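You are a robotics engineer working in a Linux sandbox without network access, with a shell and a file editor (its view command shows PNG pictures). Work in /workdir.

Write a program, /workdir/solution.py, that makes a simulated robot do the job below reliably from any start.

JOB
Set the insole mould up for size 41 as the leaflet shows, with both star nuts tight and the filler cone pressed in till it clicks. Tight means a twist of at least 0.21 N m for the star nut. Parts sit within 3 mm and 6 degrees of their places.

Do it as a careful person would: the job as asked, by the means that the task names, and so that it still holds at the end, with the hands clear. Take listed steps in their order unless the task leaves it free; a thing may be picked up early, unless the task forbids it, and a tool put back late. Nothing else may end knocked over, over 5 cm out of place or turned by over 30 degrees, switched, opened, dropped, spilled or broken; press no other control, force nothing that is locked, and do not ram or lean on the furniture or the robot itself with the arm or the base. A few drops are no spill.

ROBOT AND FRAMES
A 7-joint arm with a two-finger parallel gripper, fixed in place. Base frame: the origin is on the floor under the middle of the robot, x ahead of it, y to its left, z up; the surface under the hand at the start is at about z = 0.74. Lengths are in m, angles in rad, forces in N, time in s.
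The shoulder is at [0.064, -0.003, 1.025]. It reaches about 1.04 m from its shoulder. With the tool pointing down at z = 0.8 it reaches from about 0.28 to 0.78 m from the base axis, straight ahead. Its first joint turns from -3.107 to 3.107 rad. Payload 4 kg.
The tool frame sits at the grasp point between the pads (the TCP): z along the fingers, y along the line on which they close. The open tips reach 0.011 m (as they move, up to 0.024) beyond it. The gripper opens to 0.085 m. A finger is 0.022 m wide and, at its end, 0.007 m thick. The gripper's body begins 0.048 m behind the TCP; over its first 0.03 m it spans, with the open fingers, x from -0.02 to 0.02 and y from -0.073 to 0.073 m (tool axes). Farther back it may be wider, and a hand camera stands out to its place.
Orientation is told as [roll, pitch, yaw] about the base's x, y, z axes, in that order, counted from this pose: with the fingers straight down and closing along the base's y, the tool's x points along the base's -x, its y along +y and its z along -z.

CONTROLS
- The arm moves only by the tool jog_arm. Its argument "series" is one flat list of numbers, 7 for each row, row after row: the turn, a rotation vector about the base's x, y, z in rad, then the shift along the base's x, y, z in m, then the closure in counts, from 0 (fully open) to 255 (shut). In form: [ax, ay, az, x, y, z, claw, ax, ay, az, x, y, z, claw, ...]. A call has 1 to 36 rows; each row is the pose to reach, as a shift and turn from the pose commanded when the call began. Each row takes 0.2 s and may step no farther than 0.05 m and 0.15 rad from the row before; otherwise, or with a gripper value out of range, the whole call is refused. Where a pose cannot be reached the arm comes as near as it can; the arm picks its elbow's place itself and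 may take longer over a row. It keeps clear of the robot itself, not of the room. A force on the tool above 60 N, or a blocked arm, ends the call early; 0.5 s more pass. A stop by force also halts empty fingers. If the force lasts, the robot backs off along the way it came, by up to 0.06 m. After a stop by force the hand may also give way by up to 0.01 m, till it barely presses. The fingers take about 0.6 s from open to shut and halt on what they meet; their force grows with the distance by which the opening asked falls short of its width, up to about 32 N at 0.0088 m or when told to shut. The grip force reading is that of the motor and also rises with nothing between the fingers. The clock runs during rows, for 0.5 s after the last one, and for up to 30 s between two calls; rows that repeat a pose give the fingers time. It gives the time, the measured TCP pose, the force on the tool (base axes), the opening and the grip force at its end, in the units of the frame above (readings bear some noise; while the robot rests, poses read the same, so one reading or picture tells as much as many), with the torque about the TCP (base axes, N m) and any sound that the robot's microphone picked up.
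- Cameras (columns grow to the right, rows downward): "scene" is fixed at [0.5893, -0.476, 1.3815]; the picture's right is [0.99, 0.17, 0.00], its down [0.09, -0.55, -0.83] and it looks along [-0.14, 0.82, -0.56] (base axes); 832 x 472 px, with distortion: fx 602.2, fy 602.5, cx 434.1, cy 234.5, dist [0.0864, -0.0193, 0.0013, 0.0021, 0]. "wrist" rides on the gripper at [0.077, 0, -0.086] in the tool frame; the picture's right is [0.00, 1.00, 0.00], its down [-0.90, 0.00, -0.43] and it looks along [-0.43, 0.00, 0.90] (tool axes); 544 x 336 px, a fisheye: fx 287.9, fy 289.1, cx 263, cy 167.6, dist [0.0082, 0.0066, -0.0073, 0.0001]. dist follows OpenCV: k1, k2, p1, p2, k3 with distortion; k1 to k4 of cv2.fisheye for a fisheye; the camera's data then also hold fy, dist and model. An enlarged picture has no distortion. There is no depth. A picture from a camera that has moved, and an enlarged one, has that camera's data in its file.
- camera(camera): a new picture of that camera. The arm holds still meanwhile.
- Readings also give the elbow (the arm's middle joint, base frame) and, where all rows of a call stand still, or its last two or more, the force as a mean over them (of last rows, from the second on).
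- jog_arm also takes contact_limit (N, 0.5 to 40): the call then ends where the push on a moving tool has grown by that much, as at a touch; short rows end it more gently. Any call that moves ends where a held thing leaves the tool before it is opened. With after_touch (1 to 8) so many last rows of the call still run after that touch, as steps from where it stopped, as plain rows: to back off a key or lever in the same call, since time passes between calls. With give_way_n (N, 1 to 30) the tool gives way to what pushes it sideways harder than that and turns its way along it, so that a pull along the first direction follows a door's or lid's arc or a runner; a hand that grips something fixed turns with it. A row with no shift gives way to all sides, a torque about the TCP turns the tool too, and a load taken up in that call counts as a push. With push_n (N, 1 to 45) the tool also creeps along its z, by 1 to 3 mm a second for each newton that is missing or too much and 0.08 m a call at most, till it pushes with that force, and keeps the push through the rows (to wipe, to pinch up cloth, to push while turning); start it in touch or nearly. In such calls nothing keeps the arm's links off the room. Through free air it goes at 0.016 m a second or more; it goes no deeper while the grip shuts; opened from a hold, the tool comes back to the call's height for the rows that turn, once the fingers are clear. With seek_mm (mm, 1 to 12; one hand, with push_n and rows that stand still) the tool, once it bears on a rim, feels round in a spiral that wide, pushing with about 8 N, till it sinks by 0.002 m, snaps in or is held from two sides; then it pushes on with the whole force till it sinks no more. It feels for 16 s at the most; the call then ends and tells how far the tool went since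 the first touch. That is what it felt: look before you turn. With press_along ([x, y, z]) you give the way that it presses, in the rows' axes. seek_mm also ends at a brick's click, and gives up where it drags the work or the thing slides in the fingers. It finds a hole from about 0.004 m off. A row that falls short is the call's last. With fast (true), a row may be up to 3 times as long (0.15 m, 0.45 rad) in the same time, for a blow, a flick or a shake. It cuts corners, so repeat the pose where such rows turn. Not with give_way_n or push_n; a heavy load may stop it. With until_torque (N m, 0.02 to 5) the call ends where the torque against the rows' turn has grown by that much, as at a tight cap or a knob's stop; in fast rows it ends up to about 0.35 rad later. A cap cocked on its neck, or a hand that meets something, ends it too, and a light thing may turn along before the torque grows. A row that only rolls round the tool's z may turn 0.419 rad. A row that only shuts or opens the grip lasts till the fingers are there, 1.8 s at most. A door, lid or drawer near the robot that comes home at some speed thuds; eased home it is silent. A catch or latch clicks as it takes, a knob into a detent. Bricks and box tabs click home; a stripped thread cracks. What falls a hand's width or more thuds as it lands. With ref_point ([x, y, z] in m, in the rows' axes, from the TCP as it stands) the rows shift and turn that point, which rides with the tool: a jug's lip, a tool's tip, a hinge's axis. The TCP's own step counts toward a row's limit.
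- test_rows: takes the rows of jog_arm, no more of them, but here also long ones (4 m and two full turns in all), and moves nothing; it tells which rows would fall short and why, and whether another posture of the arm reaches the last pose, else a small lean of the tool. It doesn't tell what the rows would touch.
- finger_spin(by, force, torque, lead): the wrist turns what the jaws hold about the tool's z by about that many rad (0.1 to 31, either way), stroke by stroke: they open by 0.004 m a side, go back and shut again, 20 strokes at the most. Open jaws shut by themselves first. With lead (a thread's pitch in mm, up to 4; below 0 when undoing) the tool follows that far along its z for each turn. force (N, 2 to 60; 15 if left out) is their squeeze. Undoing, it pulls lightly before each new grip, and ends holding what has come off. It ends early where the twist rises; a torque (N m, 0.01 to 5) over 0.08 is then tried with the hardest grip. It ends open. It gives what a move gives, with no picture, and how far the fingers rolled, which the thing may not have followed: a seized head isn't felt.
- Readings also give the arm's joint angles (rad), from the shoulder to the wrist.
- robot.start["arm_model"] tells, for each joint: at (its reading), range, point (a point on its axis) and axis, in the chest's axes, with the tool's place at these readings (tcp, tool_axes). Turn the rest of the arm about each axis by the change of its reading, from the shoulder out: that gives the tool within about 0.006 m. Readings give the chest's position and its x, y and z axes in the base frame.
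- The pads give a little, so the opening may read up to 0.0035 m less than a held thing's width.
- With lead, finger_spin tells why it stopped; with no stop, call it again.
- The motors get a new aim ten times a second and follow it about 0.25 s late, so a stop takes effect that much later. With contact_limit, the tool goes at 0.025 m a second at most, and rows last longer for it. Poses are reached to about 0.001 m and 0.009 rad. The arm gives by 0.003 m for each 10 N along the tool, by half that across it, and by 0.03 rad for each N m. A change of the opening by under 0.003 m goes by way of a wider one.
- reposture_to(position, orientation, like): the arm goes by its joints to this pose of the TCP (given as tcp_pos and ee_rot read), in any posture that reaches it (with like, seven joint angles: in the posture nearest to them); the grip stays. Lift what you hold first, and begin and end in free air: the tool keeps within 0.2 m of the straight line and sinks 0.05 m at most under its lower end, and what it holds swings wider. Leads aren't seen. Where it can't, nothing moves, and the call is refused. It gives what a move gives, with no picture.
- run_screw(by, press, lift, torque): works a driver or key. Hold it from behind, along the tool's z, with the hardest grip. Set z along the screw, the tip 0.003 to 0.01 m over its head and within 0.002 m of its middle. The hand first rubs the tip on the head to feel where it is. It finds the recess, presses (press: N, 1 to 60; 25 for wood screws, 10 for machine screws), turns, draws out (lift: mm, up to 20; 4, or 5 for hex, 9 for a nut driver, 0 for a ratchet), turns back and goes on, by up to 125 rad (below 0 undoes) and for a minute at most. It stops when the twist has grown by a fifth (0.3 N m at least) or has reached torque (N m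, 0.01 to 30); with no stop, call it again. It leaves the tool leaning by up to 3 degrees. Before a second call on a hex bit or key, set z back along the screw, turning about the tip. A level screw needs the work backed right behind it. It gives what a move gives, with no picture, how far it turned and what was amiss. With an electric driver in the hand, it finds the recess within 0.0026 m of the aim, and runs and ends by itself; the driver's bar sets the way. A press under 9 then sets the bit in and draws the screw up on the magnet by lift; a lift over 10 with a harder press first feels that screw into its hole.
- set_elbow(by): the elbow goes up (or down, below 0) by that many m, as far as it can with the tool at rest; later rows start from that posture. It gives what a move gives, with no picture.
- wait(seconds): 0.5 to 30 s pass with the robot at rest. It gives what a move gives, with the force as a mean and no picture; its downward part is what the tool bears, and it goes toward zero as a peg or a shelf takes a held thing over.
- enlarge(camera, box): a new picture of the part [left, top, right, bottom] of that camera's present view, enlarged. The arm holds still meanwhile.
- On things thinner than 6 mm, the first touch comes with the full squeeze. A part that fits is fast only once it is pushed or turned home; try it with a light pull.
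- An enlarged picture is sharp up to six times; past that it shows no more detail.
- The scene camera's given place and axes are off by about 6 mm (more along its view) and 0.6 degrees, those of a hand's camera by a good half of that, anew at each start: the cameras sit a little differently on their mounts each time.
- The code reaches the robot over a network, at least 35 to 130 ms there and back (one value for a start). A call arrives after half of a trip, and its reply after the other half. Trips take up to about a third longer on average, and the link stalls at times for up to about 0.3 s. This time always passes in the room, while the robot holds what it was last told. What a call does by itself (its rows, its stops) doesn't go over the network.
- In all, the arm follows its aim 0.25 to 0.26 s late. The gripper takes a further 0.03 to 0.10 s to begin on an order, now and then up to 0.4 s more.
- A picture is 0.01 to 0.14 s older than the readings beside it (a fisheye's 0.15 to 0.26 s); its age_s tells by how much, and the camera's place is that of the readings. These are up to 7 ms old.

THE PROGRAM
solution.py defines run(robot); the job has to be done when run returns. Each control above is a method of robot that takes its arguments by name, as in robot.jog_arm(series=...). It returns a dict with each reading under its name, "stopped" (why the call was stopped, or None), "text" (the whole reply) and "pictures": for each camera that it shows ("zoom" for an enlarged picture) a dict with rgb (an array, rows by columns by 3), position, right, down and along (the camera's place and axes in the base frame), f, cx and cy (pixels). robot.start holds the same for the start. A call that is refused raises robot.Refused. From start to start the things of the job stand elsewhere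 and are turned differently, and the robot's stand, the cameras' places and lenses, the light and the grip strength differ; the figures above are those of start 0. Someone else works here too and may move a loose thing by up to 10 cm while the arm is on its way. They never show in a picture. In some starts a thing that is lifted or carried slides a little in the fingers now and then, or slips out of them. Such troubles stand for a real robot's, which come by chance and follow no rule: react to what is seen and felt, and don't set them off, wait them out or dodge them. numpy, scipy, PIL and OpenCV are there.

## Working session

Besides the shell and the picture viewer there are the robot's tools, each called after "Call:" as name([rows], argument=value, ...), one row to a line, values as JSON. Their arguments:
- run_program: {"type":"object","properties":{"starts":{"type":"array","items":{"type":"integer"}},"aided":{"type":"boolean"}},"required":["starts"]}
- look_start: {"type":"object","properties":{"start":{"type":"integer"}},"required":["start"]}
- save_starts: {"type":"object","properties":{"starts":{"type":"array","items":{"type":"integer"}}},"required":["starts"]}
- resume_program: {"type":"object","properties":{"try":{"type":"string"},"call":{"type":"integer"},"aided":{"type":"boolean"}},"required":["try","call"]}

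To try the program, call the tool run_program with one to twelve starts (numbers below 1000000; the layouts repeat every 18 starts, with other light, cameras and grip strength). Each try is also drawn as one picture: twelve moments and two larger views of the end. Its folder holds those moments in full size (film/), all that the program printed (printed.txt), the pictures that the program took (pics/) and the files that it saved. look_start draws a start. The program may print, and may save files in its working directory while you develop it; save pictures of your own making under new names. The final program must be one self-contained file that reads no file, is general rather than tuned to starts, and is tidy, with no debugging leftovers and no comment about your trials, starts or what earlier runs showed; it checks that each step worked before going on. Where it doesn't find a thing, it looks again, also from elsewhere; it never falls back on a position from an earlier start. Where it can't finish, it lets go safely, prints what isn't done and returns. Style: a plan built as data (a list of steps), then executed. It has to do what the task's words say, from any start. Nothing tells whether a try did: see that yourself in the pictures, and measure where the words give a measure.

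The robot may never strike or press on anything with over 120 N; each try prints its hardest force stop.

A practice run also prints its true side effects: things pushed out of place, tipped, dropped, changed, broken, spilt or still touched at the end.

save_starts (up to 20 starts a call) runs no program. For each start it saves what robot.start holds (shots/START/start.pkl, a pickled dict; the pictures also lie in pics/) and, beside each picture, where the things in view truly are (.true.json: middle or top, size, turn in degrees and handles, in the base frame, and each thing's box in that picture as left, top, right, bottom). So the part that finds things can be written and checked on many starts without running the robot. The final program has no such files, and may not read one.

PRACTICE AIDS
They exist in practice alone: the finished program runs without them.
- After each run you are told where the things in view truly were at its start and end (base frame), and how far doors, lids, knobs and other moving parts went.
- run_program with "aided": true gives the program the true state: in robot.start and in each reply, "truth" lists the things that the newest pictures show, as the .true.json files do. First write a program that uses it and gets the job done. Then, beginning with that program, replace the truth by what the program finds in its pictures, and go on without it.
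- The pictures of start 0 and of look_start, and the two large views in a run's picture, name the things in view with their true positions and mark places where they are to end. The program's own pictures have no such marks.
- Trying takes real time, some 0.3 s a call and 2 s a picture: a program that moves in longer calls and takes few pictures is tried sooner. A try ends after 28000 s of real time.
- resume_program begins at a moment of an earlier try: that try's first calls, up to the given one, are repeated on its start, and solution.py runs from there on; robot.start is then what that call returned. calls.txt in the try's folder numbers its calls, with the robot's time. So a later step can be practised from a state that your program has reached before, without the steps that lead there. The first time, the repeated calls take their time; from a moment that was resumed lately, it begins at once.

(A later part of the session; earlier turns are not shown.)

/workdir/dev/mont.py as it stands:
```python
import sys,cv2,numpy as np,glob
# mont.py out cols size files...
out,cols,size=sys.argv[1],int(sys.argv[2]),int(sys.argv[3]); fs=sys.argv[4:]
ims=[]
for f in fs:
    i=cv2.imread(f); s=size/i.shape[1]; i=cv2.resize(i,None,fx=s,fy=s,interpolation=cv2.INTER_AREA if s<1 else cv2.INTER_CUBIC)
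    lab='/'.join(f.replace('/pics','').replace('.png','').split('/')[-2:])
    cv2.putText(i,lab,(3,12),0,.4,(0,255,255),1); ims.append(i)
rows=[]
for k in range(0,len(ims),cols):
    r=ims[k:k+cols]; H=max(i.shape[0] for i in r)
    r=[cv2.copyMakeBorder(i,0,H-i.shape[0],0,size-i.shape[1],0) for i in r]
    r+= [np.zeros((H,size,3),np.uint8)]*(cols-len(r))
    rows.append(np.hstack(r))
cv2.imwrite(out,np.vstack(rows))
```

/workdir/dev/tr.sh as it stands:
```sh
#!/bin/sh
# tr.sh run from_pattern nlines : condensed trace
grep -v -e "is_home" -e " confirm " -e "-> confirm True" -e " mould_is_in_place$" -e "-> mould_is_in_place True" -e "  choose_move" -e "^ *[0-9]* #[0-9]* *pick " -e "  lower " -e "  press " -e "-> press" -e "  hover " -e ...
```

Call:
run_program(starts=[54,57,58,59,61,62,64,65,67,68,69,71], aided=true)

```text
start 54: the program ran to its end; ended at 995 s after 421 calls; force stops 0; side effects: none; picture: runs/020_start54/film.png
truly, at the start (base frame, m): insole mould middle [0.426, 0.403, 0.767], turned -72.0 degrees; heel core middle [0.686, 0.071, 0.747], turned 23.0 degrees; arch core middle [0.806, 0.274, 0.747], turned 42.0 degrees; gold size plug middle [0.607, 0.083, 0.765], turned -45.0 degrees; ball core middle [0.582, 0.207, 0.765], turned -45.0 degrees; toe core middle [0.706, 0.247, 0.765], turned -152.0 degrees; guide pin middle [0.674, 0.306, 0.767], turned 135.0 degrees; guide pin middle [0.745, 0.235, 0.767], turned 135.0 degrees; clear mould plate middle [0.164, 0.685, 0.783], turned 45.0 degrees; star nut middle [0.179, 0.544, 0.758], turned -87.0 degrees; star nut middle [0.592, 0.476, 0.749], turned -64.0 degrees; filler cone middle [0.805, 0.144, 0.764], turned 7.0 degrees; grey size plug middle [0.564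, 0.126, 0.765], turned -45.0 degrees; mould parts board middle [0.639, 0.2, 0.749], turned -45.0 degrees
truly, at the end (base frame, m): insole mould middle [0.426, 0.403, 0.767], turned -72.0 degrees; heel core middle [0.396, 0.494, 0.761], turned 69.0 degrees; arch core middle [0.41, 0.44, 0.761], turned -72.0 degrees; gold size plug middle [0.427, 0.388, 0.761], turned -72.0 degrees; ball core middle [0.445, 0.347, 0.761], turned -72.0 degrees; toe core middle [0.465, 0.306, 0.761], turned -149.0 degrees; guide pin middle [0.337, 0.513, 0.776], turned 145.0 degrees; guide pin middle [0.42, 0.262, 0.776], turned 140.0 degrees; clear mould plate middle [0.426, 0.404, 0.789], turned -72.0 degrees; star nut middle [0.48, 0.421, 0.788], turned -94.0 degrees; star nut middle [0.372, 0.385, 0.788], turned -99.0 degrees; filler cone middle [0.449, 0.324, 0.795], turned 8.0 degrees; grey size plug middle [0.564, 0.126, 0.765], turned -45.0 degrees; mould parts board middle [0.639, 0.2, 0.749], turned -45.0 degrees; mould leaflet middle [0.655, 0.621, 0.873], turned -45.0 degrees
setback: the size plug 41 left the fingers
done: the mould is set up for size 41
t=995 calls=421

start 57: the program ran to its end; ended at 929 s after 383 calls; force stops 0; side effects: none; picture: runs/020_start57/film.png
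truly, at the start (base frame, m): insole mould middle [0.443, 0.536, 0.767], turned 137.0 degrees; heel core middle [0.76, 0.332, 0.765], turned -68.0 degrees; arch core middle [0.34, 0.34, 0.747], turned 153.0 degrees; gold size plug middle [0.566, 0.194, 0.765], turned -47.0 degrees; ball core middle [0.545, 0.318, 0.765], turned -47.0 degrees; toe core middle [0.293, 0.526, 0.747], turned 130.0 degrees; guide pin middle [0.641, 0.414, 0.767], turned 133.0 degrees; guide pin middle [0.709, 0.341, 0.767], turned 133.0 degrees; clear mould plate middle [0.171, 0.769, 0.783], turned 43.0 degrees; star nut middle [0.225, 0.606, 0.758], turned -109.0 degrees; star nut middle [0.269, 0.661, 0.758], turned 176.0 degrees; filler cone middle [0.75, 0.234, 0.764], turned -117.0 degrees; grey size plug middle [0.525, 0.238, 0.765], turned -47.0 degrees; mould parts board middle [0.602, 0.309, 0.749], turned -47.0 degrees
truly, at the end (base frame, m): insole mould middle [0.443, 0.536, 0.767], turned 137.0 degrees; heel core middle [0.513, 0.47, 0.761], turned -65.0 degrees; arch core middle [0.474, 0.511, 0.761], turned 136.0 degrees; gold size plug middle [0.435, 0.547, 0.761], turned 137.0 degrees; ball core middle [0.399, 0.575, 0.761], turned -43.0 degrees; toe core middle [0.362, 0.602, 0.761], turned 134.0 degrees; guide pin middle [0.573, 0.482, 0.776], turned 144.0 degrees; guide pin middle [0.38, 0.662, 0.776], turned 168.0 degrees; clear mould plate middle [0.442, 0.536, 0.789], turned 137.0 degrees; star nut middle [0.404, 0.494, 0.788], turned -122.0 degrees; star nut middle [0.482, 0.577, 0.788], turned 118.0 degrees; filler cone middle [0.384, 0.596, 0.795], turned -114.0 degrees; mould leaflet middle [0.587, 0.774, 0.873], turned -51.0 degrees; mould lid board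 middle [0.2, 0.738, 0.751], turned -47.0 degrees; mould parts board middle [0.602, 0.309, 0.749], turned -47.0 degrees; grey size plug middle [0.525, 0.238, 0.765], turned -47.0 degrees
done: the mould is set up for size 41
t=929 calls=383

start 58: the program ran to its end; ended at 864 s after 339 calls; force stops 0; side effects: none; picture: runs/020_start58/film.png
truly, at the start (base frame, m): insole mould middle [0.449, 0.423, 0.767], turned -56.0 degrees; heel core middle [0.471, 0.202, 0.747], turned -68.0 degrees; arch core middle [0.635, 0.239, 0.765], turned 37.0 degrees; gold size plug middle [0.607, 0.083, 0.765], turned -45.0 degrees; ball core middle [0.582, 0.207, 0.765], turned -45.0 degrees; toe core middle [0.767, 0.333, 0.747], turned 42.0 degrees; guide pin middle [0.674, 0.306, 0.767], turned 135.0 degrees; guide pin middle [0.745, 0.235, 0.767], turned 135.0 degrees; clear mould plate middle [0.145, 0.684, 0.783], turned 56.0 degrees; star nut middle [0.443, 0.622, 0.749], turned -53.0 degrees; star nut middle [0.335, 0.316, 0.749], turned 48.0 degrees; filler cone middle [0.817, 0.249, 0.764], turned -50.0 degrees; mould lid board middle [0.18, 0.661, 0.751], turned -34.0 degrees
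truly, at the end (base frame, m): insole mould middle [0.449, 0.423, 0.767], turned -56.0 degrees; heel core middle [0.395, 0.502, 0.761], turned -2.0 degrees; arch core middle [0.424, 0.454, 0.761], turned -56.0 degrees; gold size plug middle [0.454, 0.41, 0.761], turned -56.0 degrees; ball core middle [0.483, 0.375, 0.761], turned -56.0 degrees; toe core middle [0.513, 0.341, 0.761], turned 121.0 degrees; guide pin middle [0.333, 0.504, 0.776], turned 139.0 degrees; guide pin middle [0.482, 0.286, 0.776], turned 136.0 degrees; clear mould plate middle [0.448, 0.424, 0.789], turned -55.0 degrees; star nut middle [0.496, 0.455, 0.788], turned -74.0 degrees; star nut middle [0.402, 0.391, 0.788], turned 19.0 degrees; filler cone middle [0.492, 0.353, 0.795], turned -52.0 degrees; mould parts board middle [0.639, 0.2, 0.749], turned -45.0 degrees; grey size plug middle [0.564, 0.126, 0.765], turned -45.0 degrees; mould leaflet middle [0.614, 0.667, 0.873], turned -43.0 degrees
done: the mould is set up for size 41
t=864 calls=339

start 59: the program ran to its end; ended at 980 s after 386 calls; force stops 0; side effects: none; picture: runs/020_start59/film.png
truly, at the start (base frame, m): insole mould middle [0.426, 0.469, 0.767], turned -45.0 degrees; heel core middle [0.441, 0.158, 0.747], turned 179.0 degrees; arch core middle [0.758, 0.174, 0.747], turned -153.0 degrees; gold size plug middle [0.571, 0.119, 0.765], turned -45.0 degrees; ball core middle [0.547, 0.243, 0.765], turned -45.0 degrees; toe core middle [0.524, 0.54, 0.747], turned 120.0 degrees; guide pin middle [0.639, 0.342, 0.767], turned 135.0 degrees; guide pin middle [0.709, 0.271, 0.767], turned 135.0 degrees; clear mould plate middle [0.149, 0.676, 0.783], turned 42.0 degrees; star nut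 middle [0.33, 0.373, 0.749], turned 171.0 degrees; star nut middle [0.236, 0.432, 0.749], turned 32.0 degrees; filler cone middle [0.715, 0.346, 0.764], turned 10.0 degrees; mould lid board middle [0.177, 0.644, 0.751], turned -48.0 degrees
truly, at the end (base frame, m): insole mould middle [0.426, 0.469, 0.767], turned -45.0 degrees; heel core middle [0.358, 0.537, 0.761], turned -169.0 degrees; arch core middle [0.396, 0.495, 0.761], turned -45.0 degrees; gold size plug middle [0.434, 0.457, 0.761], turned -45.0 degrees; ball core middle [0.469, 0.428, 0.761], turned -45.0 degrees; toe core middle [0.505, 0.4, 0.761], turned 121.0 degrees; guide pin middle [0.298, 0.526, 0.776], turned 143.0 degrees; guide pin middle [0.484, 0.34, 0.776], turned 142.0 degrees; clear mould plate middle [0.426, 0.467, 0.789], turned -45.0 degrees; star nut middle [0.386, 0.429, 0.788], turned 176.0 degrees; star nut middle [0.467, 0.509, 0.788], turned -3.0 degrees; filler cone middle [0.482, 0.406, 0.795], turned 11.0 degrees; mould parts board middle [0.603, 0.235, 0.749], turned -45.0 degrees; grey size plug middle [0.529, 0.161, 0.765], turned -45.0 degrees; mould leaflet middle [0.57, 0.709, 0.873], turned -51.0 degrees; mould lid board middle [0.177, 0.644, 0.751], turned -48.0 degrees
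done: the mould is set up for size 41
t=980 calls=386

start 61: the program ran to its end; ended at 930 s after 374 calls; force stops 0; side effects: none; picture: runs/020_start61/film.png
truly, at the start (base frame, m): insole mould middle [0.462, 0.433, 0.767], turned -45.0 degrees; heel core middle [0.353, 0.231, 0.747], turned 60.0 degrees; arch core middle [0.496, 0.261, 0.747], turned 136.0 degrees; gold size plug middle [0.594, 0.078, 0.765], turned -46.0 degrees; ball core middle [0.572, 0.202, 0.765], turned -46.0 degrees; toe core middle [0.424, 0.3, 0.747], turned 173.0 degrees; guide pin middle [0.666, 0.299, 0.767], turned 134.0 degrees; guide pin middle [0.736, 0.227, 0.767], turned 134.0 degrees; clear mould plate middle [0.149, 0.729, 0.769], turned 126.0 degrees; star nut middle [0.364, 0.334, 0.749], turned -76.0 degrees; star nut middle [0.494, 0.574, 0.749], turned 17.0 degrees; filler cone middle [0.687, 0.018, 0.764], turned 128.0 degrees; grey size plug middle [0.553, 0.122, 0.765], turned -46.0 degrees; mould parts board middle [0.629, 0.194, 0.749], turned -46.0 degrees
truly, at the end (base frame, m): insole mould middle [0.461, 0.433, 0.767], turned -45.0 degrees; heel core middle [0.394, 0.501, 0.761], turned 74.0 degrees; arch core middle [0.431, 0.459, 0.761], turned -45.0 degrees; gold size plug middle [0.469, 0.422, 0.761], turned -45.0 degrees; ball core middle [0.504, 0.393, 0.761], turned -45.0 degrees; toe core middle [0.54, 0.365, 0.761], turned 173.0 degrees; guide pin middle [0.333, 0.491, 0.776], turned 131.0 degrees; guide pin middle [0.519, 0.304, 0.776], turned 124.0 degrees; clear mould plate middle [0.462, 0.433, 0.789], turned -45.0 degrees; star nut middle [0.421, 0.393, 0.788], turned -124.0 degrees; star nut middle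 [0.502, 0.474, 0.788], turned -3.0 degrees; filler cone middle [0.518, 0.371, 0.795], turned 126.0 degrees; mould parts board middle [0.629, 0.194, 0.749], turned -46.0 degrees; grey size plug middle [0.553, 0.122, 0.765], turned -46.0 degrees; mould leaflet middle [0.623, 0.648, 0.873], turned -44.0 degrees; mould lid board middle [0.235, 0.646, 0.751], turned -47.0 degrees
done: the mould is set up for size 41
t=930 calls=374

start 62: the program ran to its end; ended at 1048 s after 431 calls; force stops 0; side effects: none; picture: runs/020_start62/film.png
truly, at the start (base frame, m): insole mould middle [0.517, 0.353, 0.767], turned -24.0 degrees; heel core middle [0.775, 0.002, 0.747], turned 137.0 degrees; arch core middle [0.5, 0.01, 0.747], turned 143.0 degrees; gold size plug middle [0.642, -0.023, 0.765], turned -45.0 degrees; ball core middle [0.617, 0.101, 0.765], turned -45.0 degrees; toe core middle [0.617, -0.086, 0.747], turned -49.0 degrees; guide pin middle [0.709, 0.2, 0.767], turned 135.0 degrees; guide pin middle [0.78, 0.129, 0.767], turned 135.0 degrees; clear mould plate middle [0.199, 0.575, 0.783], turned 45.0 degrees; star nut middle [0.412, 0.213, 0.749], turned 116.0 degrees; star nut middle [0.319, 0.541, 0.758], turned -127.0 degrees; filler cone middle [0.432, 0.128, 0.764], turned 151.0 degrees; mould lid board middle [0.228, 0.546, 0.751], turned -45.0 degrees
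truly, at the end (base frame, m): insole mould middle [0.517, 0.353, 0.767], turned -24.0 degrees; heel core middle [0.429, 0.391, 0.761], turned 95.0 degrees; arch core middle [0.479, 0.366, 0.761], turned -24.0 degrees; gold size plug middle [0.529, 0.345, 0.761], turned -24.0 degrees; ball core middle [0.571, 0.33, 0.761], turned -24.0 degrees; toe core middle [0.615, 0.317, 0.761], turned -120.0 degrees; guide pin middle [0.376, 0.361, 0.776], turned 145.0 degrees; guide pin middle [0.617, 0.254, 0.776], turned 145.0 degrees; clear mould plate middle [0.516, 0.352, 0.789], turned -24.0 degrees; star nut middle [0.494, 0.301, 0.788], turned 74.0 degrees; star nut middle [0.54, 0.405, 0.788], turned -162.0 degrees; filler cone middle [0.59, 0.315, 0.795], turned 163.0 degrees; mould leaflet middle [0.703, 0.516, 0.873], turned -42.0 degrees; mould parts board middle [0.674, 0.094, 0.749], turned -45.0 degrees; grey size plug middle [0.6, 0.02, 0.765], turned -45.0 degrees; mould lid board middle [0.228, 0.546, 0.751], turned -45.0 degrees
done: the mould is set up for size 41
t=1048 calls=431

start 64: the program ran to its end; ended at 894 s after 350 calls; force stops 0; side effects: none; picture: runs/020_start64/film.png
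truly, at the start (base frame, m): insole mould middle [0.457, 0.441, 0.767], turned -44.0 degrees; heel core middle [0.775, 0.143, 0.747], turned -136.0 degrees; arch core middle [0.655, 0.429, 0.747], turned -72.0 degrees; gold size plug middle [0.594, 0.071, 0.765], turned -43.0 degrees; ball core middle [0.566, 0.194, 0.765], turned -43.0 degrees; toe core middle [0.709, 0.156, 0.765], turned 176.0 degrees; guide pin middle [0.654, 0.296, 0.767], turned 137.0 degrees; guide pin middle [0.727, 0.227, 0.767], turned 137.0 degrees; clear mould plate middle [0.145, 0.726, 0.769], turned 119.0 degrees; star nut middle [0.305, 0.4, 0.749], turned 43.0 degrees; star nut middle [0.242, 0.512, 0.758], turned -51.0 degrees; filler cone middle [0.361, 0.276, 0.764], turned 177.0 degrees; grey size plug middle [0.55, 0.112, 0.765], turned -43.0 degrees; mould lid board middle [0.215, 0.629, 0.751], turned -41.0 degrees
truly, at the end (base frame, m): insole mould middle [0.457, 0.441, 0.767], turned -44.0 degrees; heel core middle [0.387, 0.507, 0.761], turned -89.0 degrees; arch core middle [0.425, 0.466, 0.761], turned -44.0 degrees; gold size plug middle [0.464, 0.43, 0.761], turned -44.0 degrees; ball core middle [0.5, 0.401, 0.761], turned -44.0 degrees; toe core middle [0.537, 0.374, 0.761], turned 180.0 degrees; guide pin middle [0.327, 0.496, 0.776], turned 133.0 degrees; guide pin middle [0.518, 0.314, 0.776], turned 125.0 degrees; clear mould plate middle [0.457, 0.441, 0.789], turned -43.0 degrees; star nut middle [0.417, 0.4, 0.788], turned -1.0 degrees; star nut middle [0.496, 0.482, 0.788], turned -63.0 degrees; filler cone middle [0.514, 0.381, 0.795], turned 177.0 degrees; mould parts board middle [0.622, 0.188, 0.749], turned -43.0 degrees; mould leaflet middle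 [0.676, 0.619, 0.873], turned -40.0 degrees; grey size plug middle [0.55, 0.112, 0.765], turned -43.0 degrees; mould lid board middle [0.215, 0.629, 0.751], turned -41.0 degrees
done: the mould is set up for size 41
t=894 calls=350

start 65: the program ran to its end; ended at 899 s after 335 calls; force stops 0; side effects: none; picture: runs/020_start65/film.png
truly, at the start (base frame, m): insole mould middle [0.455, 0.377, 0.767], turned -42.0 degrees; heel core middle [0.38, 0.204, 0.747], turned -140.0 degrees; arch core middle [0.681, 0.177, 0.765], turned -29.0 degrees; gold size plug middle [0.588, 0.008, 0.765], turned -49.0 degrees; ball core middle [0.572, 0.133, 0.765], turned -49.0 degrees; toe core middle [0.309, 0.303, 0.747], turned 46.0 degrees; guide pin middle [0.671, 0.225, 0.767], turned 131.0 degrees; guide pin middle [0.736, 0.15, 0.767], turned 131.0 degrees; clear mould plate middle [0.182, 0.604, 0.783], turned 43.0 degrees; star nut middle [0.284, 0.383, 0.749], turned 11.0 degrees; star nut middle [0.218, 0.328, 0.749], turned -25.0 degrees; filler cone middle [0.848, 0.239, 0.764], turned -91.0 degrees; mould lid board middle [0.21, 0.574, 0.751], turned -47.0 degrees; mould leaflet middle [0.608, 0.593, 0.873], turned -49.0 degrees
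truly, at the end (base frame, m): insole mould middle [0.455, 0.377, 0.767], turned -42.0 degrees; heel core middle [0.384, 0.442, 0.761], turned 180.0 degrees; arch core middle [0.423, 0.402, 0.761], turned -43.0 degrees; gold size plug middle [0.463, 0.365, 0.761], turned -42.0 degrees; ball core middle [0.499, 0.338, 0.761], turned -43.0 degrees; toe core middle [0.536, 0.313, 0.761], turned 45.0 degrees; guide pin middle [0.323, 0.43, 0.776], turned 129.0 degrees; guide pin middle [0.519, 0.252, 0.776], turned 136.0 degrees; clear mould plate middle [0.455, 0.378, 0.789], turned -42.0 degrees; star nut middle [0.417, 0.335, 0.788], turned 0.0 degrees; star nut middle [0.493, 0.42, 0.788], turned -62.0 degrees; filler cone middle [0.514, 0.319, 0.795], turned -89.0 degrees; mould parts board middle [0.628, 0.122, 0.749], turned -49.0 degrees; mould leaflet middle [0.608, 0.593, 0.873], turned -49.0 degrees; grey size plug middle [0.549, 0.053, 0.765], turned -49.0 degrees; mould lid board middle [0.21, 0.574, 0.751], turned -47.0 degrees
done: the mould is set up for size 41
t=899 calls=335

start 67: the program ran to its end; ended at 1039 s after 424 calls; force stops 0; side effects: none; picture: runs/020_start67/film.png
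truly, at the start (base frame, m): insole mould middle [0.495, 0.39, 0.767], turned -47.0 degrees; heel core middle [0.654, 0.392, 0.747], turned 0.0 degrees; arch core middle [0.752, 0.301, 0.747], turned -31.0 degrees; gold size plug middle [0.633, 0.049, 0.765], turned -43.0 degrees; ball core middle [0.604, 0.172, 0.765], turned -43.0 degrees; toe core middle [0.423, 0.177, 0.747], turned 84.0 degrees; guide pin middle [0.692, 0.274, 0.767], turned 137.0 degrees; guide pin middle [0.765, 0.206, 0.767], turned 137.0 degrees; clear mould plate middle [0.225, 0.627, 0.783], turned 39.0 degrees; star nut middle [0.37, 0.31, 0.749], turned -151.0 degrees; star nut middle [0.283, 0.512, 0.758], turned 12.0 degrees; filler cone middle [0.839, 0.269, 0.755], turned 167.0 degrees; grey size plug middle [0.589, 0.09, 0.765], turned -43.0 degrees; mould parts board middle [0.66, 0.167, 0.749], turned -43.0 degrees
truly, at the end (base frame, m): insole mould middle [0.495, 0.389, 0.767], turned -47.0 degrees; heel core middle [0.429, 0.46, 0.761], turned 57.0 degrees; arch core middle [0.464, 0.417, 0.761], turned -47.0 degrees; gold size plug middle [0.502, 0.377, 0.761], turned -47.0 degrees; ball core middle [0.536, 0.347, 0.761], turned -47.0 degrees; toe core middle [0.571, 0.318, 0.761], turned 82.0 degrees; guide pin middle [0.368, 0.451, 0.776], turned 130.0 degrees; guide pin middle [0.548, 0.259, 0.776], turned 134.0 degrees; clear mould plate middle [0.494, 0.39, 0.789], turned -46.0 degrees; star nut middle [0.453, 0.351, 0.788], turned 171.0 degrees; star nut middle [0.536, 0.428, 0.788], turned -5.0 degrees; filler cone middle [0.549, 0.327, 0.795], turned 80.0 degrees; mould leaflet middle [0.726, 0.567, 0.873], turned -55.0 degrees; mould parts board middle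 [0.66, 0.167, 0.749], turned -43.0 degrees; grey size plug middle [0.589, 0.09, 0.765], turned -43.0 degrees; mould lid board middle [0.252, 0.594, 0.751], turned -51.0 degrees
done: the mould is set up for size 41
t=1039 calls=424

start 68: the program ran to its end; ended at 978 s after 389 calls; force stops 0; side effects: none; picture: runs/020_start68/film.png
truly, at the start (base frame, m): insole mould middle [0.364, 0.478, 0.767], turned -137.0 degrees; heel core middle [0.371, 0.221, 0.747], turned -101.0 degrees; arch core middle [0.8, 0.296, 0.747], turned -80.0 degrees; gold size plug middle [0.607, 0.083, 0.765], turned -45.0 degrees; ball core middle [0.582, 0.207, 0.765], turned -45.0 degrees; toe core middle [0.332, 0.29, 0.747], turned -21.0 degrees; guide pin middle [0.674, 0.306, 0.767], turned 135.0 degrees; guide pin middle [0.745, 0.235, 0.767], turned 135.0 degrees; clear mould plate middle [0.188, 0.665, 0.783], turned 45.0 degrees; star nut middle [0.553, 0.419, 0.749], turned -27.0 degrees; star nut middle [0.266, 0.56, 0.758], turned 160.0 degrees; filler cone middle [0.403, 0.324, 0.764], turned 164.0 degrees; mould lid board middle [0.218, 0.635, 0.751], turned -45.0 degrees
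truly, at the end (base frame, m): insole mould middle [0.363, 0.478, 0.767], turned -137.0 degrees; heel core middle [0.434, 0.544, 0.761], turned -136.0 degrees; arch core middle [0.391, 0.509, 0.761], turned -137.0 degrees; gold size plug middle [0.351, 0.471, 0.761], turned -137.0 degrees; ball core middle [0.321, 0.438, 0.761], turned -137.0 degrees; toe core middle [0.292, 0.402, 0.761], turned -25.0 degrees; guide pin middle [0.426, 0.605, 0.776], turned 125.0 degrees; guide pin middle [0.233, 0.425, 0.776], turned 134.0 degrees; clear mould plate middle [0.362, 0.478, 0.789], turned -137.0 degrees; star nut middle [0.402, 0.437, 0.788], turned -37.0 degrees; star nut middle [0.325, 0.52, 0.788], turned 142.0 degrees; filler cone middle [0.299, 0.424, 0.795], turned 161.0 degrees; mould lid board middle [0.218, 0.635, 0.751], turned -45.0 degrees; mould leaflet middle [0.668, 0.61, 0.873], turned -44.0 degrees; grey size plug middle [0.564, 0.126, 0.765], turned -45.0 degrees; mould parts board middle [0.639, 0.2, 0.749], turned -45.0 degrees
done: the mould is set up for size 41
t=978 calls=389

start 69: the program ran to its end; ended at 1108 s after 456 calls; force stops 0; side effects: none; picture: runs/020_start69/film.png
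truly, at the start (base frame, m): insole mould middle [0.387, 0.459, 0.767], turned 59.0 degrees; heel core middle [0.436, 0.178, 0.754], turned -46.0 degrees; arch core middle [0.527, 0.076, 0.751], turned 12.0 degrees; gold size plug middle [0.571, 0.119, 0.765], turned -45.0 degrees; ball core middle [0.547, 0.243, 0.765], turned -45.0 degrees; toe core middle [0.706, 0.151, 0.747], turned 66.0 degrees; guide pin middle [0.639, 0.342, 0.767], turned 135.0 degrees; guide pin middle [0.709, 0.271, 0.767], turned 135.0 degrees; clear mould plate middle [0.176, 0.683, 0.783], turned 48.0 degrees; star nut middle [0.341, 0.699, 0.758], turned -53.0 degrees; star nut middle [0.17, 0.498, 0.758], turned -61.0 degrees; filler cone middle [0.483, 0.321, 0.764], turned -152.0 degrees; grey size plug middle [0.529, 0.161, 0.765], turned -45.0 degrees; mould parts board middle [0.603, 0.235, 0.749], turned -45.0 degrees
truly, at the end (base frame, m): insole mould middle [0.387, 0.459, 0.767], turned 59.0 degrees; heel core middle [0.337, 0.377, 0.761], turned 121.0 degrees; arch core middle [0.369, 0.423, 0.761], turned 58.0 degrees; gold size plug middle [0.397, 0.469, 0.761], turned 59.0 degrees; ball core middle [0.417, 0.51, 0.761], turned -121.0 degrees; toe core middle [0.435, 0.551, 0.761], turned 67.0 degrees; guide pin middle [0.36, 0.32, 0.776], turned 126.0 degrees; guide pin middle [0.498, 0.545, 0.776], turned 134.0 degrees; clear mould plate middle [0.387, 0.459, 0.789], turned 59.0 degrees; star nut middle [0.338, 0.489, 0.788], turned -80.0 degrees; star nut middle [0.436, 0.429, 0.788], turned -77.0 degrees; filler cone middle [0.433, 0.528, 0.795], turned -152.0 degrees; mould leaflet middle [0.62, 0.663, 0.873], turned -49.0 degrees; mould lid board middle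 [0.207, 0.655, 0.751], turned -42.0 degrees; mould parts board middle [0.603, 0.235, 0.749], turned -45.0 degrees; grey size plug middle [0.529, 0.161, 0.765], turned -45.0 degrees
done: the mould is set up for size 41
t=1108 calls=456

start 71: the program ran to its end; ended at 891 s after 347 calls; force stops 0; side effects: none; picture: runs/020_start71/film.png
truly, at the start (base frame, m): insole mould middle [0.486, 0.386, 0.767], turned -47.0 degrees; heel core middle [0.675, 0.38, 0.747], turned -160.0 degrees; arch core middle [0.676, -0.033, 0.747], turned -112.0 degrees; gold size plug middle [0.617, 0.048, 0.765], turned -48.0 degrees; ball core middle [0.599, 0.172, 0.765], turned -48.0 degrees; toe core middle [0.357, 0.32, 0.747], turned -116.0 degrees; guide pin middle [0.695, 0.267, 0.767], turned 132.0 degrees; guide pin middle [0.762, 0.193, 0.767], turned 132.0 degrees; clear mould plate middle [0.233, 0.593, 0.769], turned 141.0 degrees; star nut middle [0.233, 0.429, 0.758], turned 22.0 degrees; star nut middle [0.468, 0.212, 0.749], turned 152.0 degrees; filler cone middle [0.864, 0.134, 0.764], turned 76.0 degrees; grey size plug middle [0.577, 0.092, 0.765], turned -48.0 degrees; mould parts board middle [0.655, 0.163, 0.749], turned -48.0 degrees
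truly, at the end (base frame, m): insole mould middle [0.486, 0.386, 0.767], turned -47.0 degrees; heel core middle [0.42, 0.456, 0.761], turned 104.0 degrees; arch core middle [0.456, 0.413, 0.761], turned -47.0 degrees; gold size plug middle [0.493, 0.374, 0.761], turned -47.0 degrees; ball core middle [0.527, 0.344, 0.761], turned -49.0 degrees; toe core middle [0.562, 0.315, 0.761], turned -122.0 degrees; guide pin middle [0.359, 0.448, 0.776], turned 133.0 degrees; guide pin middle [0.54, 0.256, 0.776], turned 130.0 degrees; clear mould plate middle [0.486, 0.387, 0.789], turned -47.0 degrees; star nut middle [0.527, 0.425, 0.788], turned -9.0 degrees; star nut middle [0.444, 0.347, 0.788], turned 115.0 degrees; filler cone middle [0.54, 0.324, 0.795], turned 74.0 degrees; mould parts board middle [0.655, 0.163, 0.749], turned -48.0 degrees; grey size plug middle [0.577, 0.092, 0.765], turned -48.0 degrees; mould leaflet middle [0.673, 0.623, 0.873], turned -51.0 degrees; mould lid board middle [0.257, 0.609, 0.751], turned -43.0 degrees
setback: the ball core left the fingers
done: the mould is set up for size 41
t=891 calls=347
```

```bash
cd /workdir; cat > dev/an.sh <<'E'
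#!/bin/sh
for d in runs/$1*; do echo "== $d $(tail -1 $d/printed.txt)"; grep -e "refind_mould$" -e " feel_for" -e "sits False" -e "confirm False" -e "pick False" -e "examine False" -e "PRINT [sn]" -e "False\]" -e "heard: [^s]" -e Error -e "nudge" $d/trace.txt | sed 's/  */ /g; s/ goal.*//; s/^ *[0-9]* #//; s/-> //; s/choose_move .Move/stage/; s/\* jog_arm.*heard/heard/' | cut -c1-70 | tr '\n' ';'; echo; done
E
chmod +x dev/an.sh; dev/an.sh 020
```

```text
== runs/020_start54 t=995 calls=421
109 PRINT setback: the size plug 41 left the fingers;114 examine False;122 stage(c1.84 w26 lean>23;298 refind_mould;415 feel_for_way_in;
== runs/020_start57 t=929 calls=383
245 refind_mould;312 refind_mould;337 feel_for_way_in;
== runs/020_start58 t=864 calls=339
333 feel_for_way_in;
== runs/020_start59 t=980 calls=386
87 feel_for_way_in;272 sits False;279 refind_mould;
== runs/020_start61 t=930 calls=374
221 refind_mould;245 refind_mould;255 feel_for_way_in;274 refind_mould;287 refind_mould;294 feel_for_way_in;320 refind_mould;368 feel_for_way_in;
== runs/020_start62 t=1048 calls=431
90 feel_for_way_in;123 feel_for_way_in;311 feel_for_way_in;413 feel_for_way_in;418 sits False;426 refind_mould;
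== runs/020_start64 t=894 calls=350

== runs/020_start65 t=899 calls=335
101 feel_for_way_in;254 refind_mould;
== runs/020_start67 t=1039 calls=424
56 stage(c1.34 w39 lean>10;355 stage(c3.66 w40 lean>25;406 feel_for_way_in;411 sits False;418 refind_mould;
== runs/020_start68 t=978 calls=389
53 stage(c0.91 w39 lean>15;163 confirm False;163 pick False;166 examine False;273 sits False;280 refind_mould;
== runs/020_start69 t=1108 calls=456
52 stage(c2.29 w14 lean>50;100 stage(c1.85 w28 lean>20;104 confirm False;104 pick False;112 stage(c1.87 w28 lean>20;116 confirm False;116 pick False;124 stage(c1.86 w28 lean>20;128 confirm False;128 pick False;136 stage(c1.87 w28 lean>20;140 confirm False;140 pick False;148 stage(c1.87 w28 lean>20;152 confirm False;152 pick False;160 stage(c1.87 w28 lean>20;164 confirm False;164 pick False;172 stage(c2.02 w14 lean>50;264 feel_for_way_in;322 refind_mould;
== runs/020_start71 t=891 calls=347
147 PRINT setback: the ball core left the fingers;157 refind_mould;254 refind_mould;
```

```bash
cd /workdir && dev/tr.sh 020_start69 96 200 | grep -v "settle\|mould_is"; dev/tr.sh 020_start68 158 180 | grep -v "settle\|mould_is"
```

```text
 167 #96 * jog_arm {'contact_limit': 3} stopped in row 3s [369. 423. 788.3] F [0.4, -0.1, -0.5] w21.1
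 167 #96 -> lower 0.0030
 168 #97 -> lower -0.0003
 168 #97 -> insert (369.1 422.6 761.0 y58.9 t0.0)
 172 #100 fit sits arch core s0.99 d [0.2 0.6 0. ] [-0. 0. 0.1] err[0.3 0.2 0. ] y58 t0
 172 #100 place heel core
 172 #100 -> choose_move [Move(c1.85 w28 lean>20 goal(648.0 24.0 754.1 y45.0 t40.0)) False]
 178 #104 -> pick False
 178 #104 locate heel core(435.4 177.9 754.0 y45.0 t90.0)
 180 #105 examine heel core(435.4 177.9 754.0 y45.0 t90.0) [435.4 177.9 754. ] 0.0280
 182 #107 recognise heel core 1 q0.73 (435.9 177.6 754.0 y44.9 t90.0) err[-0.1 -0.4 0. ] y-46 t90
 194 #112 recognise heel core 3 q0.76 (435.9 177.7 754.0 y45.0 t90.0) err[-0.1 -0.3 0. ] y-46 t90
 194 #112 -> choose_move [Move(c1.87 w28 lean>20 goal(648.0 24.0 754.1 y45.0 t40.0)) False]
 206 #116 -> pick False
 206 #116 locate heel core(435.9 177.7 754.0 y45.0 t90.0)
 207 #117 examine heel core(435.9 177.7 754.0 y45.0 t90.0) [435.9 177.7 754. ] 0.0280
 210 #119 recognise heel core 1 q0.72 (436.0 177.7 754.0 y44.8 t90.0) err[-0. -0.3 0. ] y-46 t90
 221 #124 recognise heel core 3 q0.82 (435.8 177.8 754.0 y44.7 t90.0) err[-0.2 -0.2 0. ] y-46 t90
 221 #124 -> choose_move [Move(c1.86 w28 lean>20 goal(648.0 24.0 754.1 y44.7 t40.0)) False]
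 229 #128 -> pick False
 229 #128 locate heel core(435.8 177.8 754.0 y44.7 t90.0)
 231 #129 examine heel core(435.8 177.8 754.0 y44.7 t90.0) [435.8 177.8 754. ] 0.0280
 233 #131 recognise heel core 1 q0.72 (435.6 177.8 754.0 y44.8 t90.0) err[-0.4 -0.2 0. ] y-46 t90
 245 #136 recognise heel core 3 q0.82 (435.7 177.7 754.0 y44.9 t90.0) err[-0.3 -0.3 0. ] y-46 t90
 245 #136 -> choose_move [Move(c1.87 w28 lean>20 goal(648.0 24.0 754.1 y44.9 t40.0)) False]
 254 #140 -> pick False
 254 #140 locate heel core(435.7 177.7 754.0 y44.9 t90.0)
 255 #141 examine heel core(435.7 177.7 754.0 y44.9 t90.0) [435.7 177.7 754. ] 0.0280
 258 #143 recognise heel core 1 q0.72 (435.8 177.7 754.0 y44.8 t90.0) err[-0.2 -0.3 0. ] y-46 t90
 269 #148 recognise heel core 3 q0.85 (435.9 177.7 754.0 y44.6 t90.0) err[-0.1 -0.3 0. ] y-46 t90
 269 #148 -> choose_move [Move(c1.87 w28 lean>20 goal(648.0 24.0 754.1 y44.6 t40.0)) False]
 278 #152 -> pick False
 278 #152 locate heel core(435.9 177.7 754.0 y44.6 t90.0)
 279 #153 examine heel core(435.9 177.7 754.0 y44.6 t90.0) [435.9 177.7 754. ] 0.0280
 282 #155 recognise heel core 1 q0.72 (435.9 177.7 754.0 y44.8 t90.0) err[-0.1 -0.3 0. ] y-46 t90
 294 #160 recognise heel core 3 q0.81 (435.9 177.7 754.0 y44.7 t90.0) err[-0.1 -0.3 0. ] y-46 t90
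 294 #160 -> choose_move [Move(c1.87 w28 lean>20 goal(648.0 24.0 754.1 y44.7 t40.0)) False]
 302 #164 -> pick False
 302 #164 locate heel core(435.9 177.7 754.0 y44.7 t90.0)
 304 #165 examine heel core(435.9 177.7 754.0 y44.7 t90.0) [435.9 177.7 754. ] 0.0280
 306 #167 recognise heel core 1 q0.73 (436.3 177.6 754.0 y44.4 t90.0) err[ 0.3 -0.4 0. ] y-46 t90
 318 #172 recognise heel core 3 q0.68 (436.0 177.7 753.1 y135.9 t90.4) err[-0. -0.3 -0.9] y-46 t90
 318 #172 -> choose_move [Move(c2.02 w14 lean>50 goal(648.0 24.0 754.1 y-87.0 t140.0)) False]
 333 #181 put_down (648.0 24.0 754.1 y-87.0 t140.0)
 342 #184 GRIP [-0.8 0. 0. ] [ 0. -0. 0.] err[-1. -1.9 -0.2] y81 t40
 346 #186 * jog_arm {'contact_limit': 2} stopped in row 12 [642.9 48.6 773. ] F [-0.6, -0.4, 1.0] w13.8
 346 #186 -> lower 0.0035
 349 #188 locate heel core(648.1 24.9 752.7 y-87.1 t140.0)
 350 #189 examine heel core(648.1 24.9 752.7 y-87.1 t140.0) [648.1 24.9 752.7] 0.0280
 353 #191 recognise heel core 1 q0.83 (647.9 31.2 747.0 y2.9 t0.0) err[-0.1 0.2 0. ] y87 t0
 365 #196 recognise heel core 3 q0.78 (647.8 30.9 747.0 y-2.9 t0.0) err[-0.2 -0.1 0. ] y87 t0
 365 #196 -> choose_move [Move(c1.49 w28 lean>15 goal(337.3 376.8 761.0 y28.9 t0.0)) True]
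 266 #159 fit sits toe core s0.97 d [-0. 0.3 0. ] [-0. 0. 1.1] err[-0.1 0.8 0. ] y-25 t0
 266 #159 place ball core
 266 #159 -> choose_move [Move(c0.55 w20 lean>0 goal(321.1 437.5 761.0 y-136.9 t0.0)) True]
 271 #163 -> pick False
 271 #163 locate ball core(582.5 207.0 765.0 y134.9 t0.0)
 272 #164 examine ball core(582.5 207.0 765.0 y134.9 t0.0) [582.5 207. 765. ] 0.0280
 274 #166 recognise ball core 1 q0.08 (557.4 235.3 765.0 y134.9 t0.0) err[-93.6 99.3 0. ] y-56 t0
 274 #166 -> examine False
 276 #168 examine ball core(582.5 207.0 765.0 y134.9 t0.0) [655. 135. 756.] 0.0280
 279 #170 recognise ball core 1 q0.87 (651.2 136.4 765.0 y124.2 t0.0) err[0.2 0.4 0. ] y-56 t0
 290 #175 recognise ball core 3 q0.78 (651.3 136.3 765.0 y124.0 t0.0) err[0.3 0.3 0. ] y-56 t0
 290 #175 -> choose_move [Move(c0.56 w20 lean>0 goal(321.1 437.5 761.0 y43.1 t0.0)) True]
```

```bash
cd /workdir && f() { echo "== $1"; dev/tr.sh 020_start$1 $2 $3 | grep -v "mould_is\|\* jog_arm {'contact" | cut -c1-150; }; f 59 70 92; f 59 262 285; f 62 72 128; f 62 395 431
```

```text
== 59
 131 #70 GRIP [ 1.1 -0.1 -0. ] [-0. -0. -0.1] err[ 1. -1.1 2.8] y-45 t0
 131 #70 fit hover mould s0.98 d [ 0.2 -0.2 -0. ] [-0. -0. -0.] err[ 0.6 -0.4 -27. ] y-45 t0
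 132 #71 settle 1 [-0.4 -0.2 0.1] [ 1.3 -3.1 -1.7] w20.8
 135 #72 -> lower 0.0026
 137 #73 -> lower 0.0026
 138 #74 -> lower 0.0026
 140 #75 -> lower 0.0024
 142 #76 -> lower 0.0025
 147 #81 GRIP [-0.7 0.1 2.2] [-0. 1.9 -0. ] err[ 0.2 -0.1 0.5] y-45 t0
 147 #81 fit hover mould s1.00 d [ 0.1 -0.2 -0. ] [-0. -0. 0.] err[ 0.5 -0.3 -27. ] y-45 t0
 153 #85 settle 4 [-0.6 0. -0.5] [ 0.6 6.4 -2.2] w20.8
 156 #86 -> lower 0.0047
 157 #87 -> lower 0.0047
 157 #87 feel_for_way_in
 165 #88 * jog_arm {'push_n': 8, 'seek_mm': 4, 'press_along': [0, 0, -1]} stopped in row 3: it sank and bears again, or is held from two sides; the co
 166 #89 -> lower 0.0006
 166 #89 -> insert (396.2 494.0 761.0 y-44.9 t0.0)
 169 #92 fit sits arch core s0.99 d [-0.4 -0.1 -0. ] [-0. -0. 0.3] err[-0.3 -0.1 0. ] y-45 t0
 169 #92 place heel core
 169 #92 -> choose_move [Move(c1.49 w28 lean>15 goal(358.4 536.6 761.0 y15.1 t0.0)) True]
== 59
 420 #264 GRIP [-1. 0. -1.1] [0.1 0.1 0.2] err[-0.3 0.9 -0.1] y-45 t0
 420 #264 fit hover mould s1.00 d [ 0.2 -0.2 0. ] [0. 0. 0.] err[ 0.6 -0.4 -27. ] y-45 t0
 424 #267 settle 3 [-0.3 -0.5 0.1] [-3.2 1.8 -5.8] w15.9
 431 #268 -> lower 0.0081
 433 #269 -> lower -0.0003
 433 #269 -> insert (425.5 468.2 789.0 y-44.9 t0.0)
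 436 #272 fit sits clear plate s0.60 d [ 2. -1.7 -0. ] [-0. -0. -0.7] err[ 0.5 -0.5 0. ] y-45 t0
 436 #272 -> sits False
 436 #272 locate clear plate(425.5 468.2 789.0 y-44.9 t0.0)
 437 #273 examine clear plate(425.5 468.2 789.0 y-44.9 t0.0) [425.5 468.2 789. ] 0.0280
 440 #275 recognise clear plate 1 q0.61 (426.7 467.0 789.0 y-45.1 t0.0) err[-0.3 0. 0. ] y-45 t0
 453 #279 recognise clear plate 3 q0.52 (426.8 467.4 789.0 y-45.1 t0.0) err[-0.2 0.4 0. ] y-45 t0
 453 #279 refind_mould
 470 #284 fit refind_mould mould s0.95 d [0.1 0.2 0. ] [ 0. -0. 0.] err[ 0.5 0. -27. ] y-45 t0
 470 #284 place star nut
 470 #284 -> choose_move [Move(c0.42 w29 lean>0 goal(386.2 428.4 795.8 y75.1 t0.0)) True]
== 62
 133 #72 GRIP [ 0.2 -0.2 0. ] [ 0. -0. -0.] err[ 0. 0.3 -0.7] y-24 t0
 133 #72 fit hover mould s1.00 d [ 0. -0.4 -0. ] [0. 0. 0.] err[ 0. -0.4 -27. ] y-24 t0
 137 #76 settle 4 [ 0.7 0.7 -0.5] [-1.6 -3.7 3.9] w20.6
 140 #77 -> lower 0.0072
 141 #78 -> lower 0.0067
 142 #79 -> lower 0.0071
 147 #84 GRIP [ 0.6 -0.1 0. ] [ 0. -0. 0.1] err[-0.2 0.1 0. ] y-24 t1
 147 #84 fit hover mould s1.00 d [-0.1 -0.7 -0. ] [0. 0. 0.] err[ -0.1 -0.7 -27. ] y-24 t0
 152 #88 settle 4 [-0.2 0.4 -0.1] [-2.8 3.5 -7.1] w20.6
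 154 #89 -> lower 0.0055
 156 #90 -> lower 0.0055
 156 #90 feel_for_way_in
 173 #91 * jog_arm {'push_n': 8, 'seek_mm': 4, 'press_along': [0, 0, -1]} None the tool went since the first touch: [-0.0005, 0.0013, -0.0047] [479.2 
 174 #92 -> lower 0.0005
 174 #92 -> insert (477.9 365.5 761.0 y-24.0 t0.0)
 177 #95 fit sits arch core s0.99 d [0.4 0.1 0. ] [-0. -0. -0.5] err[-0.6 -0.3 -0. ] y-24 t0
 177 #95 place heel core
 177 #95 -> choose_move [Move(c1.49 w28 lean>15 goal(429.3 392.0 761.0 y-39.0 t0.0)) True]
 190 #102 settle 1 [-0.1 0. -0.1] [5.1 0.9 0.4] w40.9
 192 #104 insert heel core
 201 #109 GRIP [-0.2 -0.2 0. ] [ 0. -0. -0.] err[-0.2 -0.5 0.4] y96 t180
 201 #109 fit hover mould s0.96 d [-0.6 -0.7 0. ] [0. 0. 0.] err[ -0.6 -0.7 -27. ] y-24 t0
 206 #113 settle 4 [ 0.4 -0.5 0.5] [-4.2 -6.1 1.6] w27.8
 209 #114 -> lower 0.0051
 210 #115 -> lower 0.0052
 214 #120 GRIP [ 0.1 -0.1 0. ] [ 0. -0. 0.] err[-0.1 -0.1 -0.4] y96 t180
 214 #120 fit hover mould s0.96 d [-0.5 -0.7 0. ] [0. 0. 0.] err[ -0.5 -0.7 -27. ] y-24 t0
 216 #121 settle 1 [-0.2 -0.2 0.5] [-0.5 -1.9 -4.8] w27.8
 218 #122 -> lower 0.0049
 220 #123 -> lower 0.0049
 220 #123 feel_for_way_in
 224 #124 * jog_arm {'push_n': 8, 'seek_mm': 4, 'press_along': [0, 0, -1]} stopped in row 3: it sank and bears again, or is held from two sides; the c
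 225 #125 -> lower 0.0000
 225 #125 -> insert (429.4 391.5 761.0 y-39.0 t0.0)
 228 #128 fit sits heel core s0.98 d [-0.5 0.1 -0. ] [ 0. -0. 0.1] err[-0. -0.4 -0. ] y95 t180
 228 #128 place size plug 41
 228 #128 -> choose_move [Move(c0.55 w18 lean>0 goal(528.6 344.5 761.0 y-24.0 t0.0)) True]
== 62
 983 #398 GRIP [-0.1 -0.4 -0. ] [ 0. 0. -0.] err[-0.3 0. 0.4] y159 t1
 983 #398 fit hover clear plate s0.35 d [-0.1 0.3 -0. ] [0. 0. 0.] err[-0.7 1.5 -0. ] y-24 t0
 986 #400 settle 2 [ 0.1 -0.3 0.3] [ 3.5 -0.8 1.8] w38.8
 989 #401 -> lower 0.0091
 990 #402 -> lower 0.0089
 994 #407 GRIP [-0. -0. -0.] [ 0. -0. -0.] err[ 0.2 0. -0.2] y159 t0
 994 #407 fit hover clear plate s0.41 d [-0.3 -0.3 -0. ] [0. 0. 0.] err[-0.9 1. -0. ] y-24 t0
 999 #411 settle 4 [ 0.6 -0.2 0.4] [ 4.6 -3.6 1.8] w38.8
1002 #412 -> lower 0.0094
1003 #413 -> lower 0.0092
1003 #413 feel_for_way_in
1014 #414 * jog_arm {'push_n': 8, 'seek_mm': 4, 'press_along': [0, 0, -1]} stopped in row 3: it sank and bears again, or is held from two sides; the c
1015 #415 -> lower 0.0005
1015 #415 -> insert (592.6 316.4 794.5 y6.0 t0.0)
1018 #418 fit sits filler cone s0.55 d [-0.8 -0.7 0. ] [-0. 0. 0.3] err[ 1.9 0.7 -0.5] y163 t0
1018 #418 -> sits False
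1018 #418 locate filler cone(592.6 316.4 794.5 y6.0 t0.0)
1019 #419 examine filler cone(592.6 316.4 794.5 y6.0 t0.0) [592.6 316.4 794.5] 0.0280
1021 #421 recognise filler cone 1 q0.68 (590.1 315.2 793.5 y0.4 t0.0) err[ 0.1 0.2 -1.5] y163 t0
1034 #426 recognise filler cone 3 q0.82 (589.9 315.3 794.1 y-0.2 t0.5) err[-0.1 0.3 -0.9] y163 t0
1034 #426 refind_mould
1048 #430 fit refind_mould mould s0.99 d [ 0.1 -0.1 -0. ] [-0. -0. 0.] err[ 0.1 -0.2 -27. ] y-24 t0
1048 #430 click filler cone
1048 #430 PRINT done: the mould is set up for size 41
```

```bash
cd /workdir && grep "fit confirm" runs/020_start69/trace.txt | cut -c1-150 | head -12; grep -h "fit confirm" runs/020_*/trace.txt runs/019_*/trace.txt | sed 's/.*confirm \(.*\) s\([01]\.[0-9]*\).*/\2 \1/' | sort -n | head -24 | tr '\n' ';'; echo; grep -h "fit sits" runs/020_*/trace.txt runs/019_*/trace.txt | sed 's/.*sits \(.*\) s\([01]\.[0-9]*\).*/\2 \1/' | sort -n | head -34 | tr '\n' ';'; echo;  grep -h "recognise" runs/020_*/trace.txt runs/019_*/trace.txt | sed 's/.*recognise \(.*\) q\([01]\.[0-9]*\).*/\2 \1/' | sort -n | head -44 | tr '\n' ';'; python3 dev/mont.py dev/v/a.png 3 400 runs/020_start69/o104_*.jpg runs/020_start69/o112_*.jpg runs/020_start69/o116_*.jpg
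```

```text
 102 #57    fit confirm arch core s0.99 d [-0.6 -0.1 -0. ] [0.  0.  0.3] err[ 0.  -0.2 -0.5] y12 t90
 143 #80    fit confirm arch core s0.99 d [ 0.  -0.3 -0. ] [-0.   0.   0.3] err[ 0.3 -0.1  0. ] y13 t0
 178 #104    fit confirm heel core s0.54 d [ 0.4 -0.2 -0. ] [ 0.  -0.   0.4] err[-0.1 -0.3  0. ] y-46 t90
 206 #116    fit confirm heel core s0.54 d [-0.2 -0.1 -0. ] [ 0.  -0.   0.3] err[-0.3 -0.5  0. ] y-46 t90
 229 #128    fit confirm heel core s0.54 d [ 0.2  0.1 -0. ] [ 0.  -0.   0.7] err[ 0.  -0.1  0. ] y-46 t90
 254 #140    fit confirm heel core s0.53 d [ 0.3  0.1 -0. ] [ 0.  -0.   0.5] err[ 0.  -0.2  0. ] y-46 t90
 278 #152    fit confirm heel core s0.54 d [ 0.1  0.1 -0. ] [ 0.  -0.   0.9] err[-0.  -0.2  0. ] y-46 t90
 302 #164    fit confirm heel core s0.54 d [ 0.  -0.1 -0. ] [ 0.  -0.   0.7] err[-0.1 -0.4  0. ] y-46 t90
 326 #175    fit confirm heel core s0.98 d [-0.6  0.4 -0. ] [ 0.  -0.   1.8] err[-0.7  0.2 -0.9] y-46 t90
 374 #199    fit confirm heel core s0.97 d [-0.2 -0.4 -0. ] [ 0.   0.  -2.3] err[-0.4 -0.4  0. ] y87 t0
 404 #220    fit confirm size plug 41 s1.00 d [ 0.2 -0.  -0. ] [-0.  -0.  -0.1] err[ 0.4 -0.3  0. ] y-45 t0
 438 #241    fit confirm toe core s0.91 d [ 0.5  0.7 -0. ] [-0.   0.   0.1] err[-0.   0.4  0. ] y66 t180
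0.00 ball core;0.53 heel core;0.54 heel core;0.54 heel core;0.54 heel core;0.54 heel core;0.54 heel core;0.64 clear plate;0.68 clear plate;0.68 clear plate;0.69 clear plate;0.69 clear plate;0.69 clear plate;0.71 clear plate;0.71 clear plate;0.72 clear plate;0.72 clear plate;0.72 clear plate;0.74 clear plate;0.74 clear plate;0.74 clear plate;0.74 filler cone;0.75 clear plate;0.77 clear plate;
0.48 clear plate;0.54 clear plate;0.54 clear plate;0.55 clear plate;0.55 filler cone;0.58 clear plate;0.59 clear plate;0.59 clear plate;0.60 clear plate;0.60 clear plate;0.61 clear plate;0.62 clear plate;0.62 clear plate;0.63 clear plate;0.65 clear plate;0.66 clear plate;0.68 clear plate;0.74 guide pin;0.77 guide pin;0.83 guide pin;0.83 guide pin;0.84 guide pin;0.84 guide pin;0.85 guide pin;0.85 guide pin;0.85 guide pin;0.86 guide pin;0.86 guide pin;0.87 guide pin;0.87 guide pin;0.87 guide pin;0.87 guide pin;0.87 guide pin;0.87 guide pin;
0.08 ball core 1;0.15 toe core 1;0.24 size plug 41 1;0.28 arch core 1;0.52 clear plate 3;0.55 star nut 1;0.57 clear plate 1;0.57 clear plate 3;0.58 clear plate 1;0.58 clear plate 1;0.58 clear plate 1;0.59 clear plate 1;0.60 clear plate 1;0.60 clear plate 1;0.61 clear plate 1;0.61 clear plate 1;0.62 clear plate 1;0.62 clear plate 1;0.63 clear plate 1;0.65 filler cone 1;0.66 clear plate 1;0.68 clear plate 1;0.68 clear plate 1;0.68 filler cone 1;0.68 heel core 3;0.70 arch core 1;0.70 clear plate 1;0.71 clear plate 1;0.71 clear plate 3;0.72 clear plate 3;0.72 clear plate 3;0.72 clear plate 3;0.72 heel core 1;0.72 heel core 1;0.72 heel core 1;0.72 heel core 1;0.72 heel core 1;0.72 size plug 41 1;0.72 toe core 3;0.73 clear plate 3;0.73 guide pin 1;0.73 guide pin 1;0.73 guide pin 1;0.73 heel core 1;
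```

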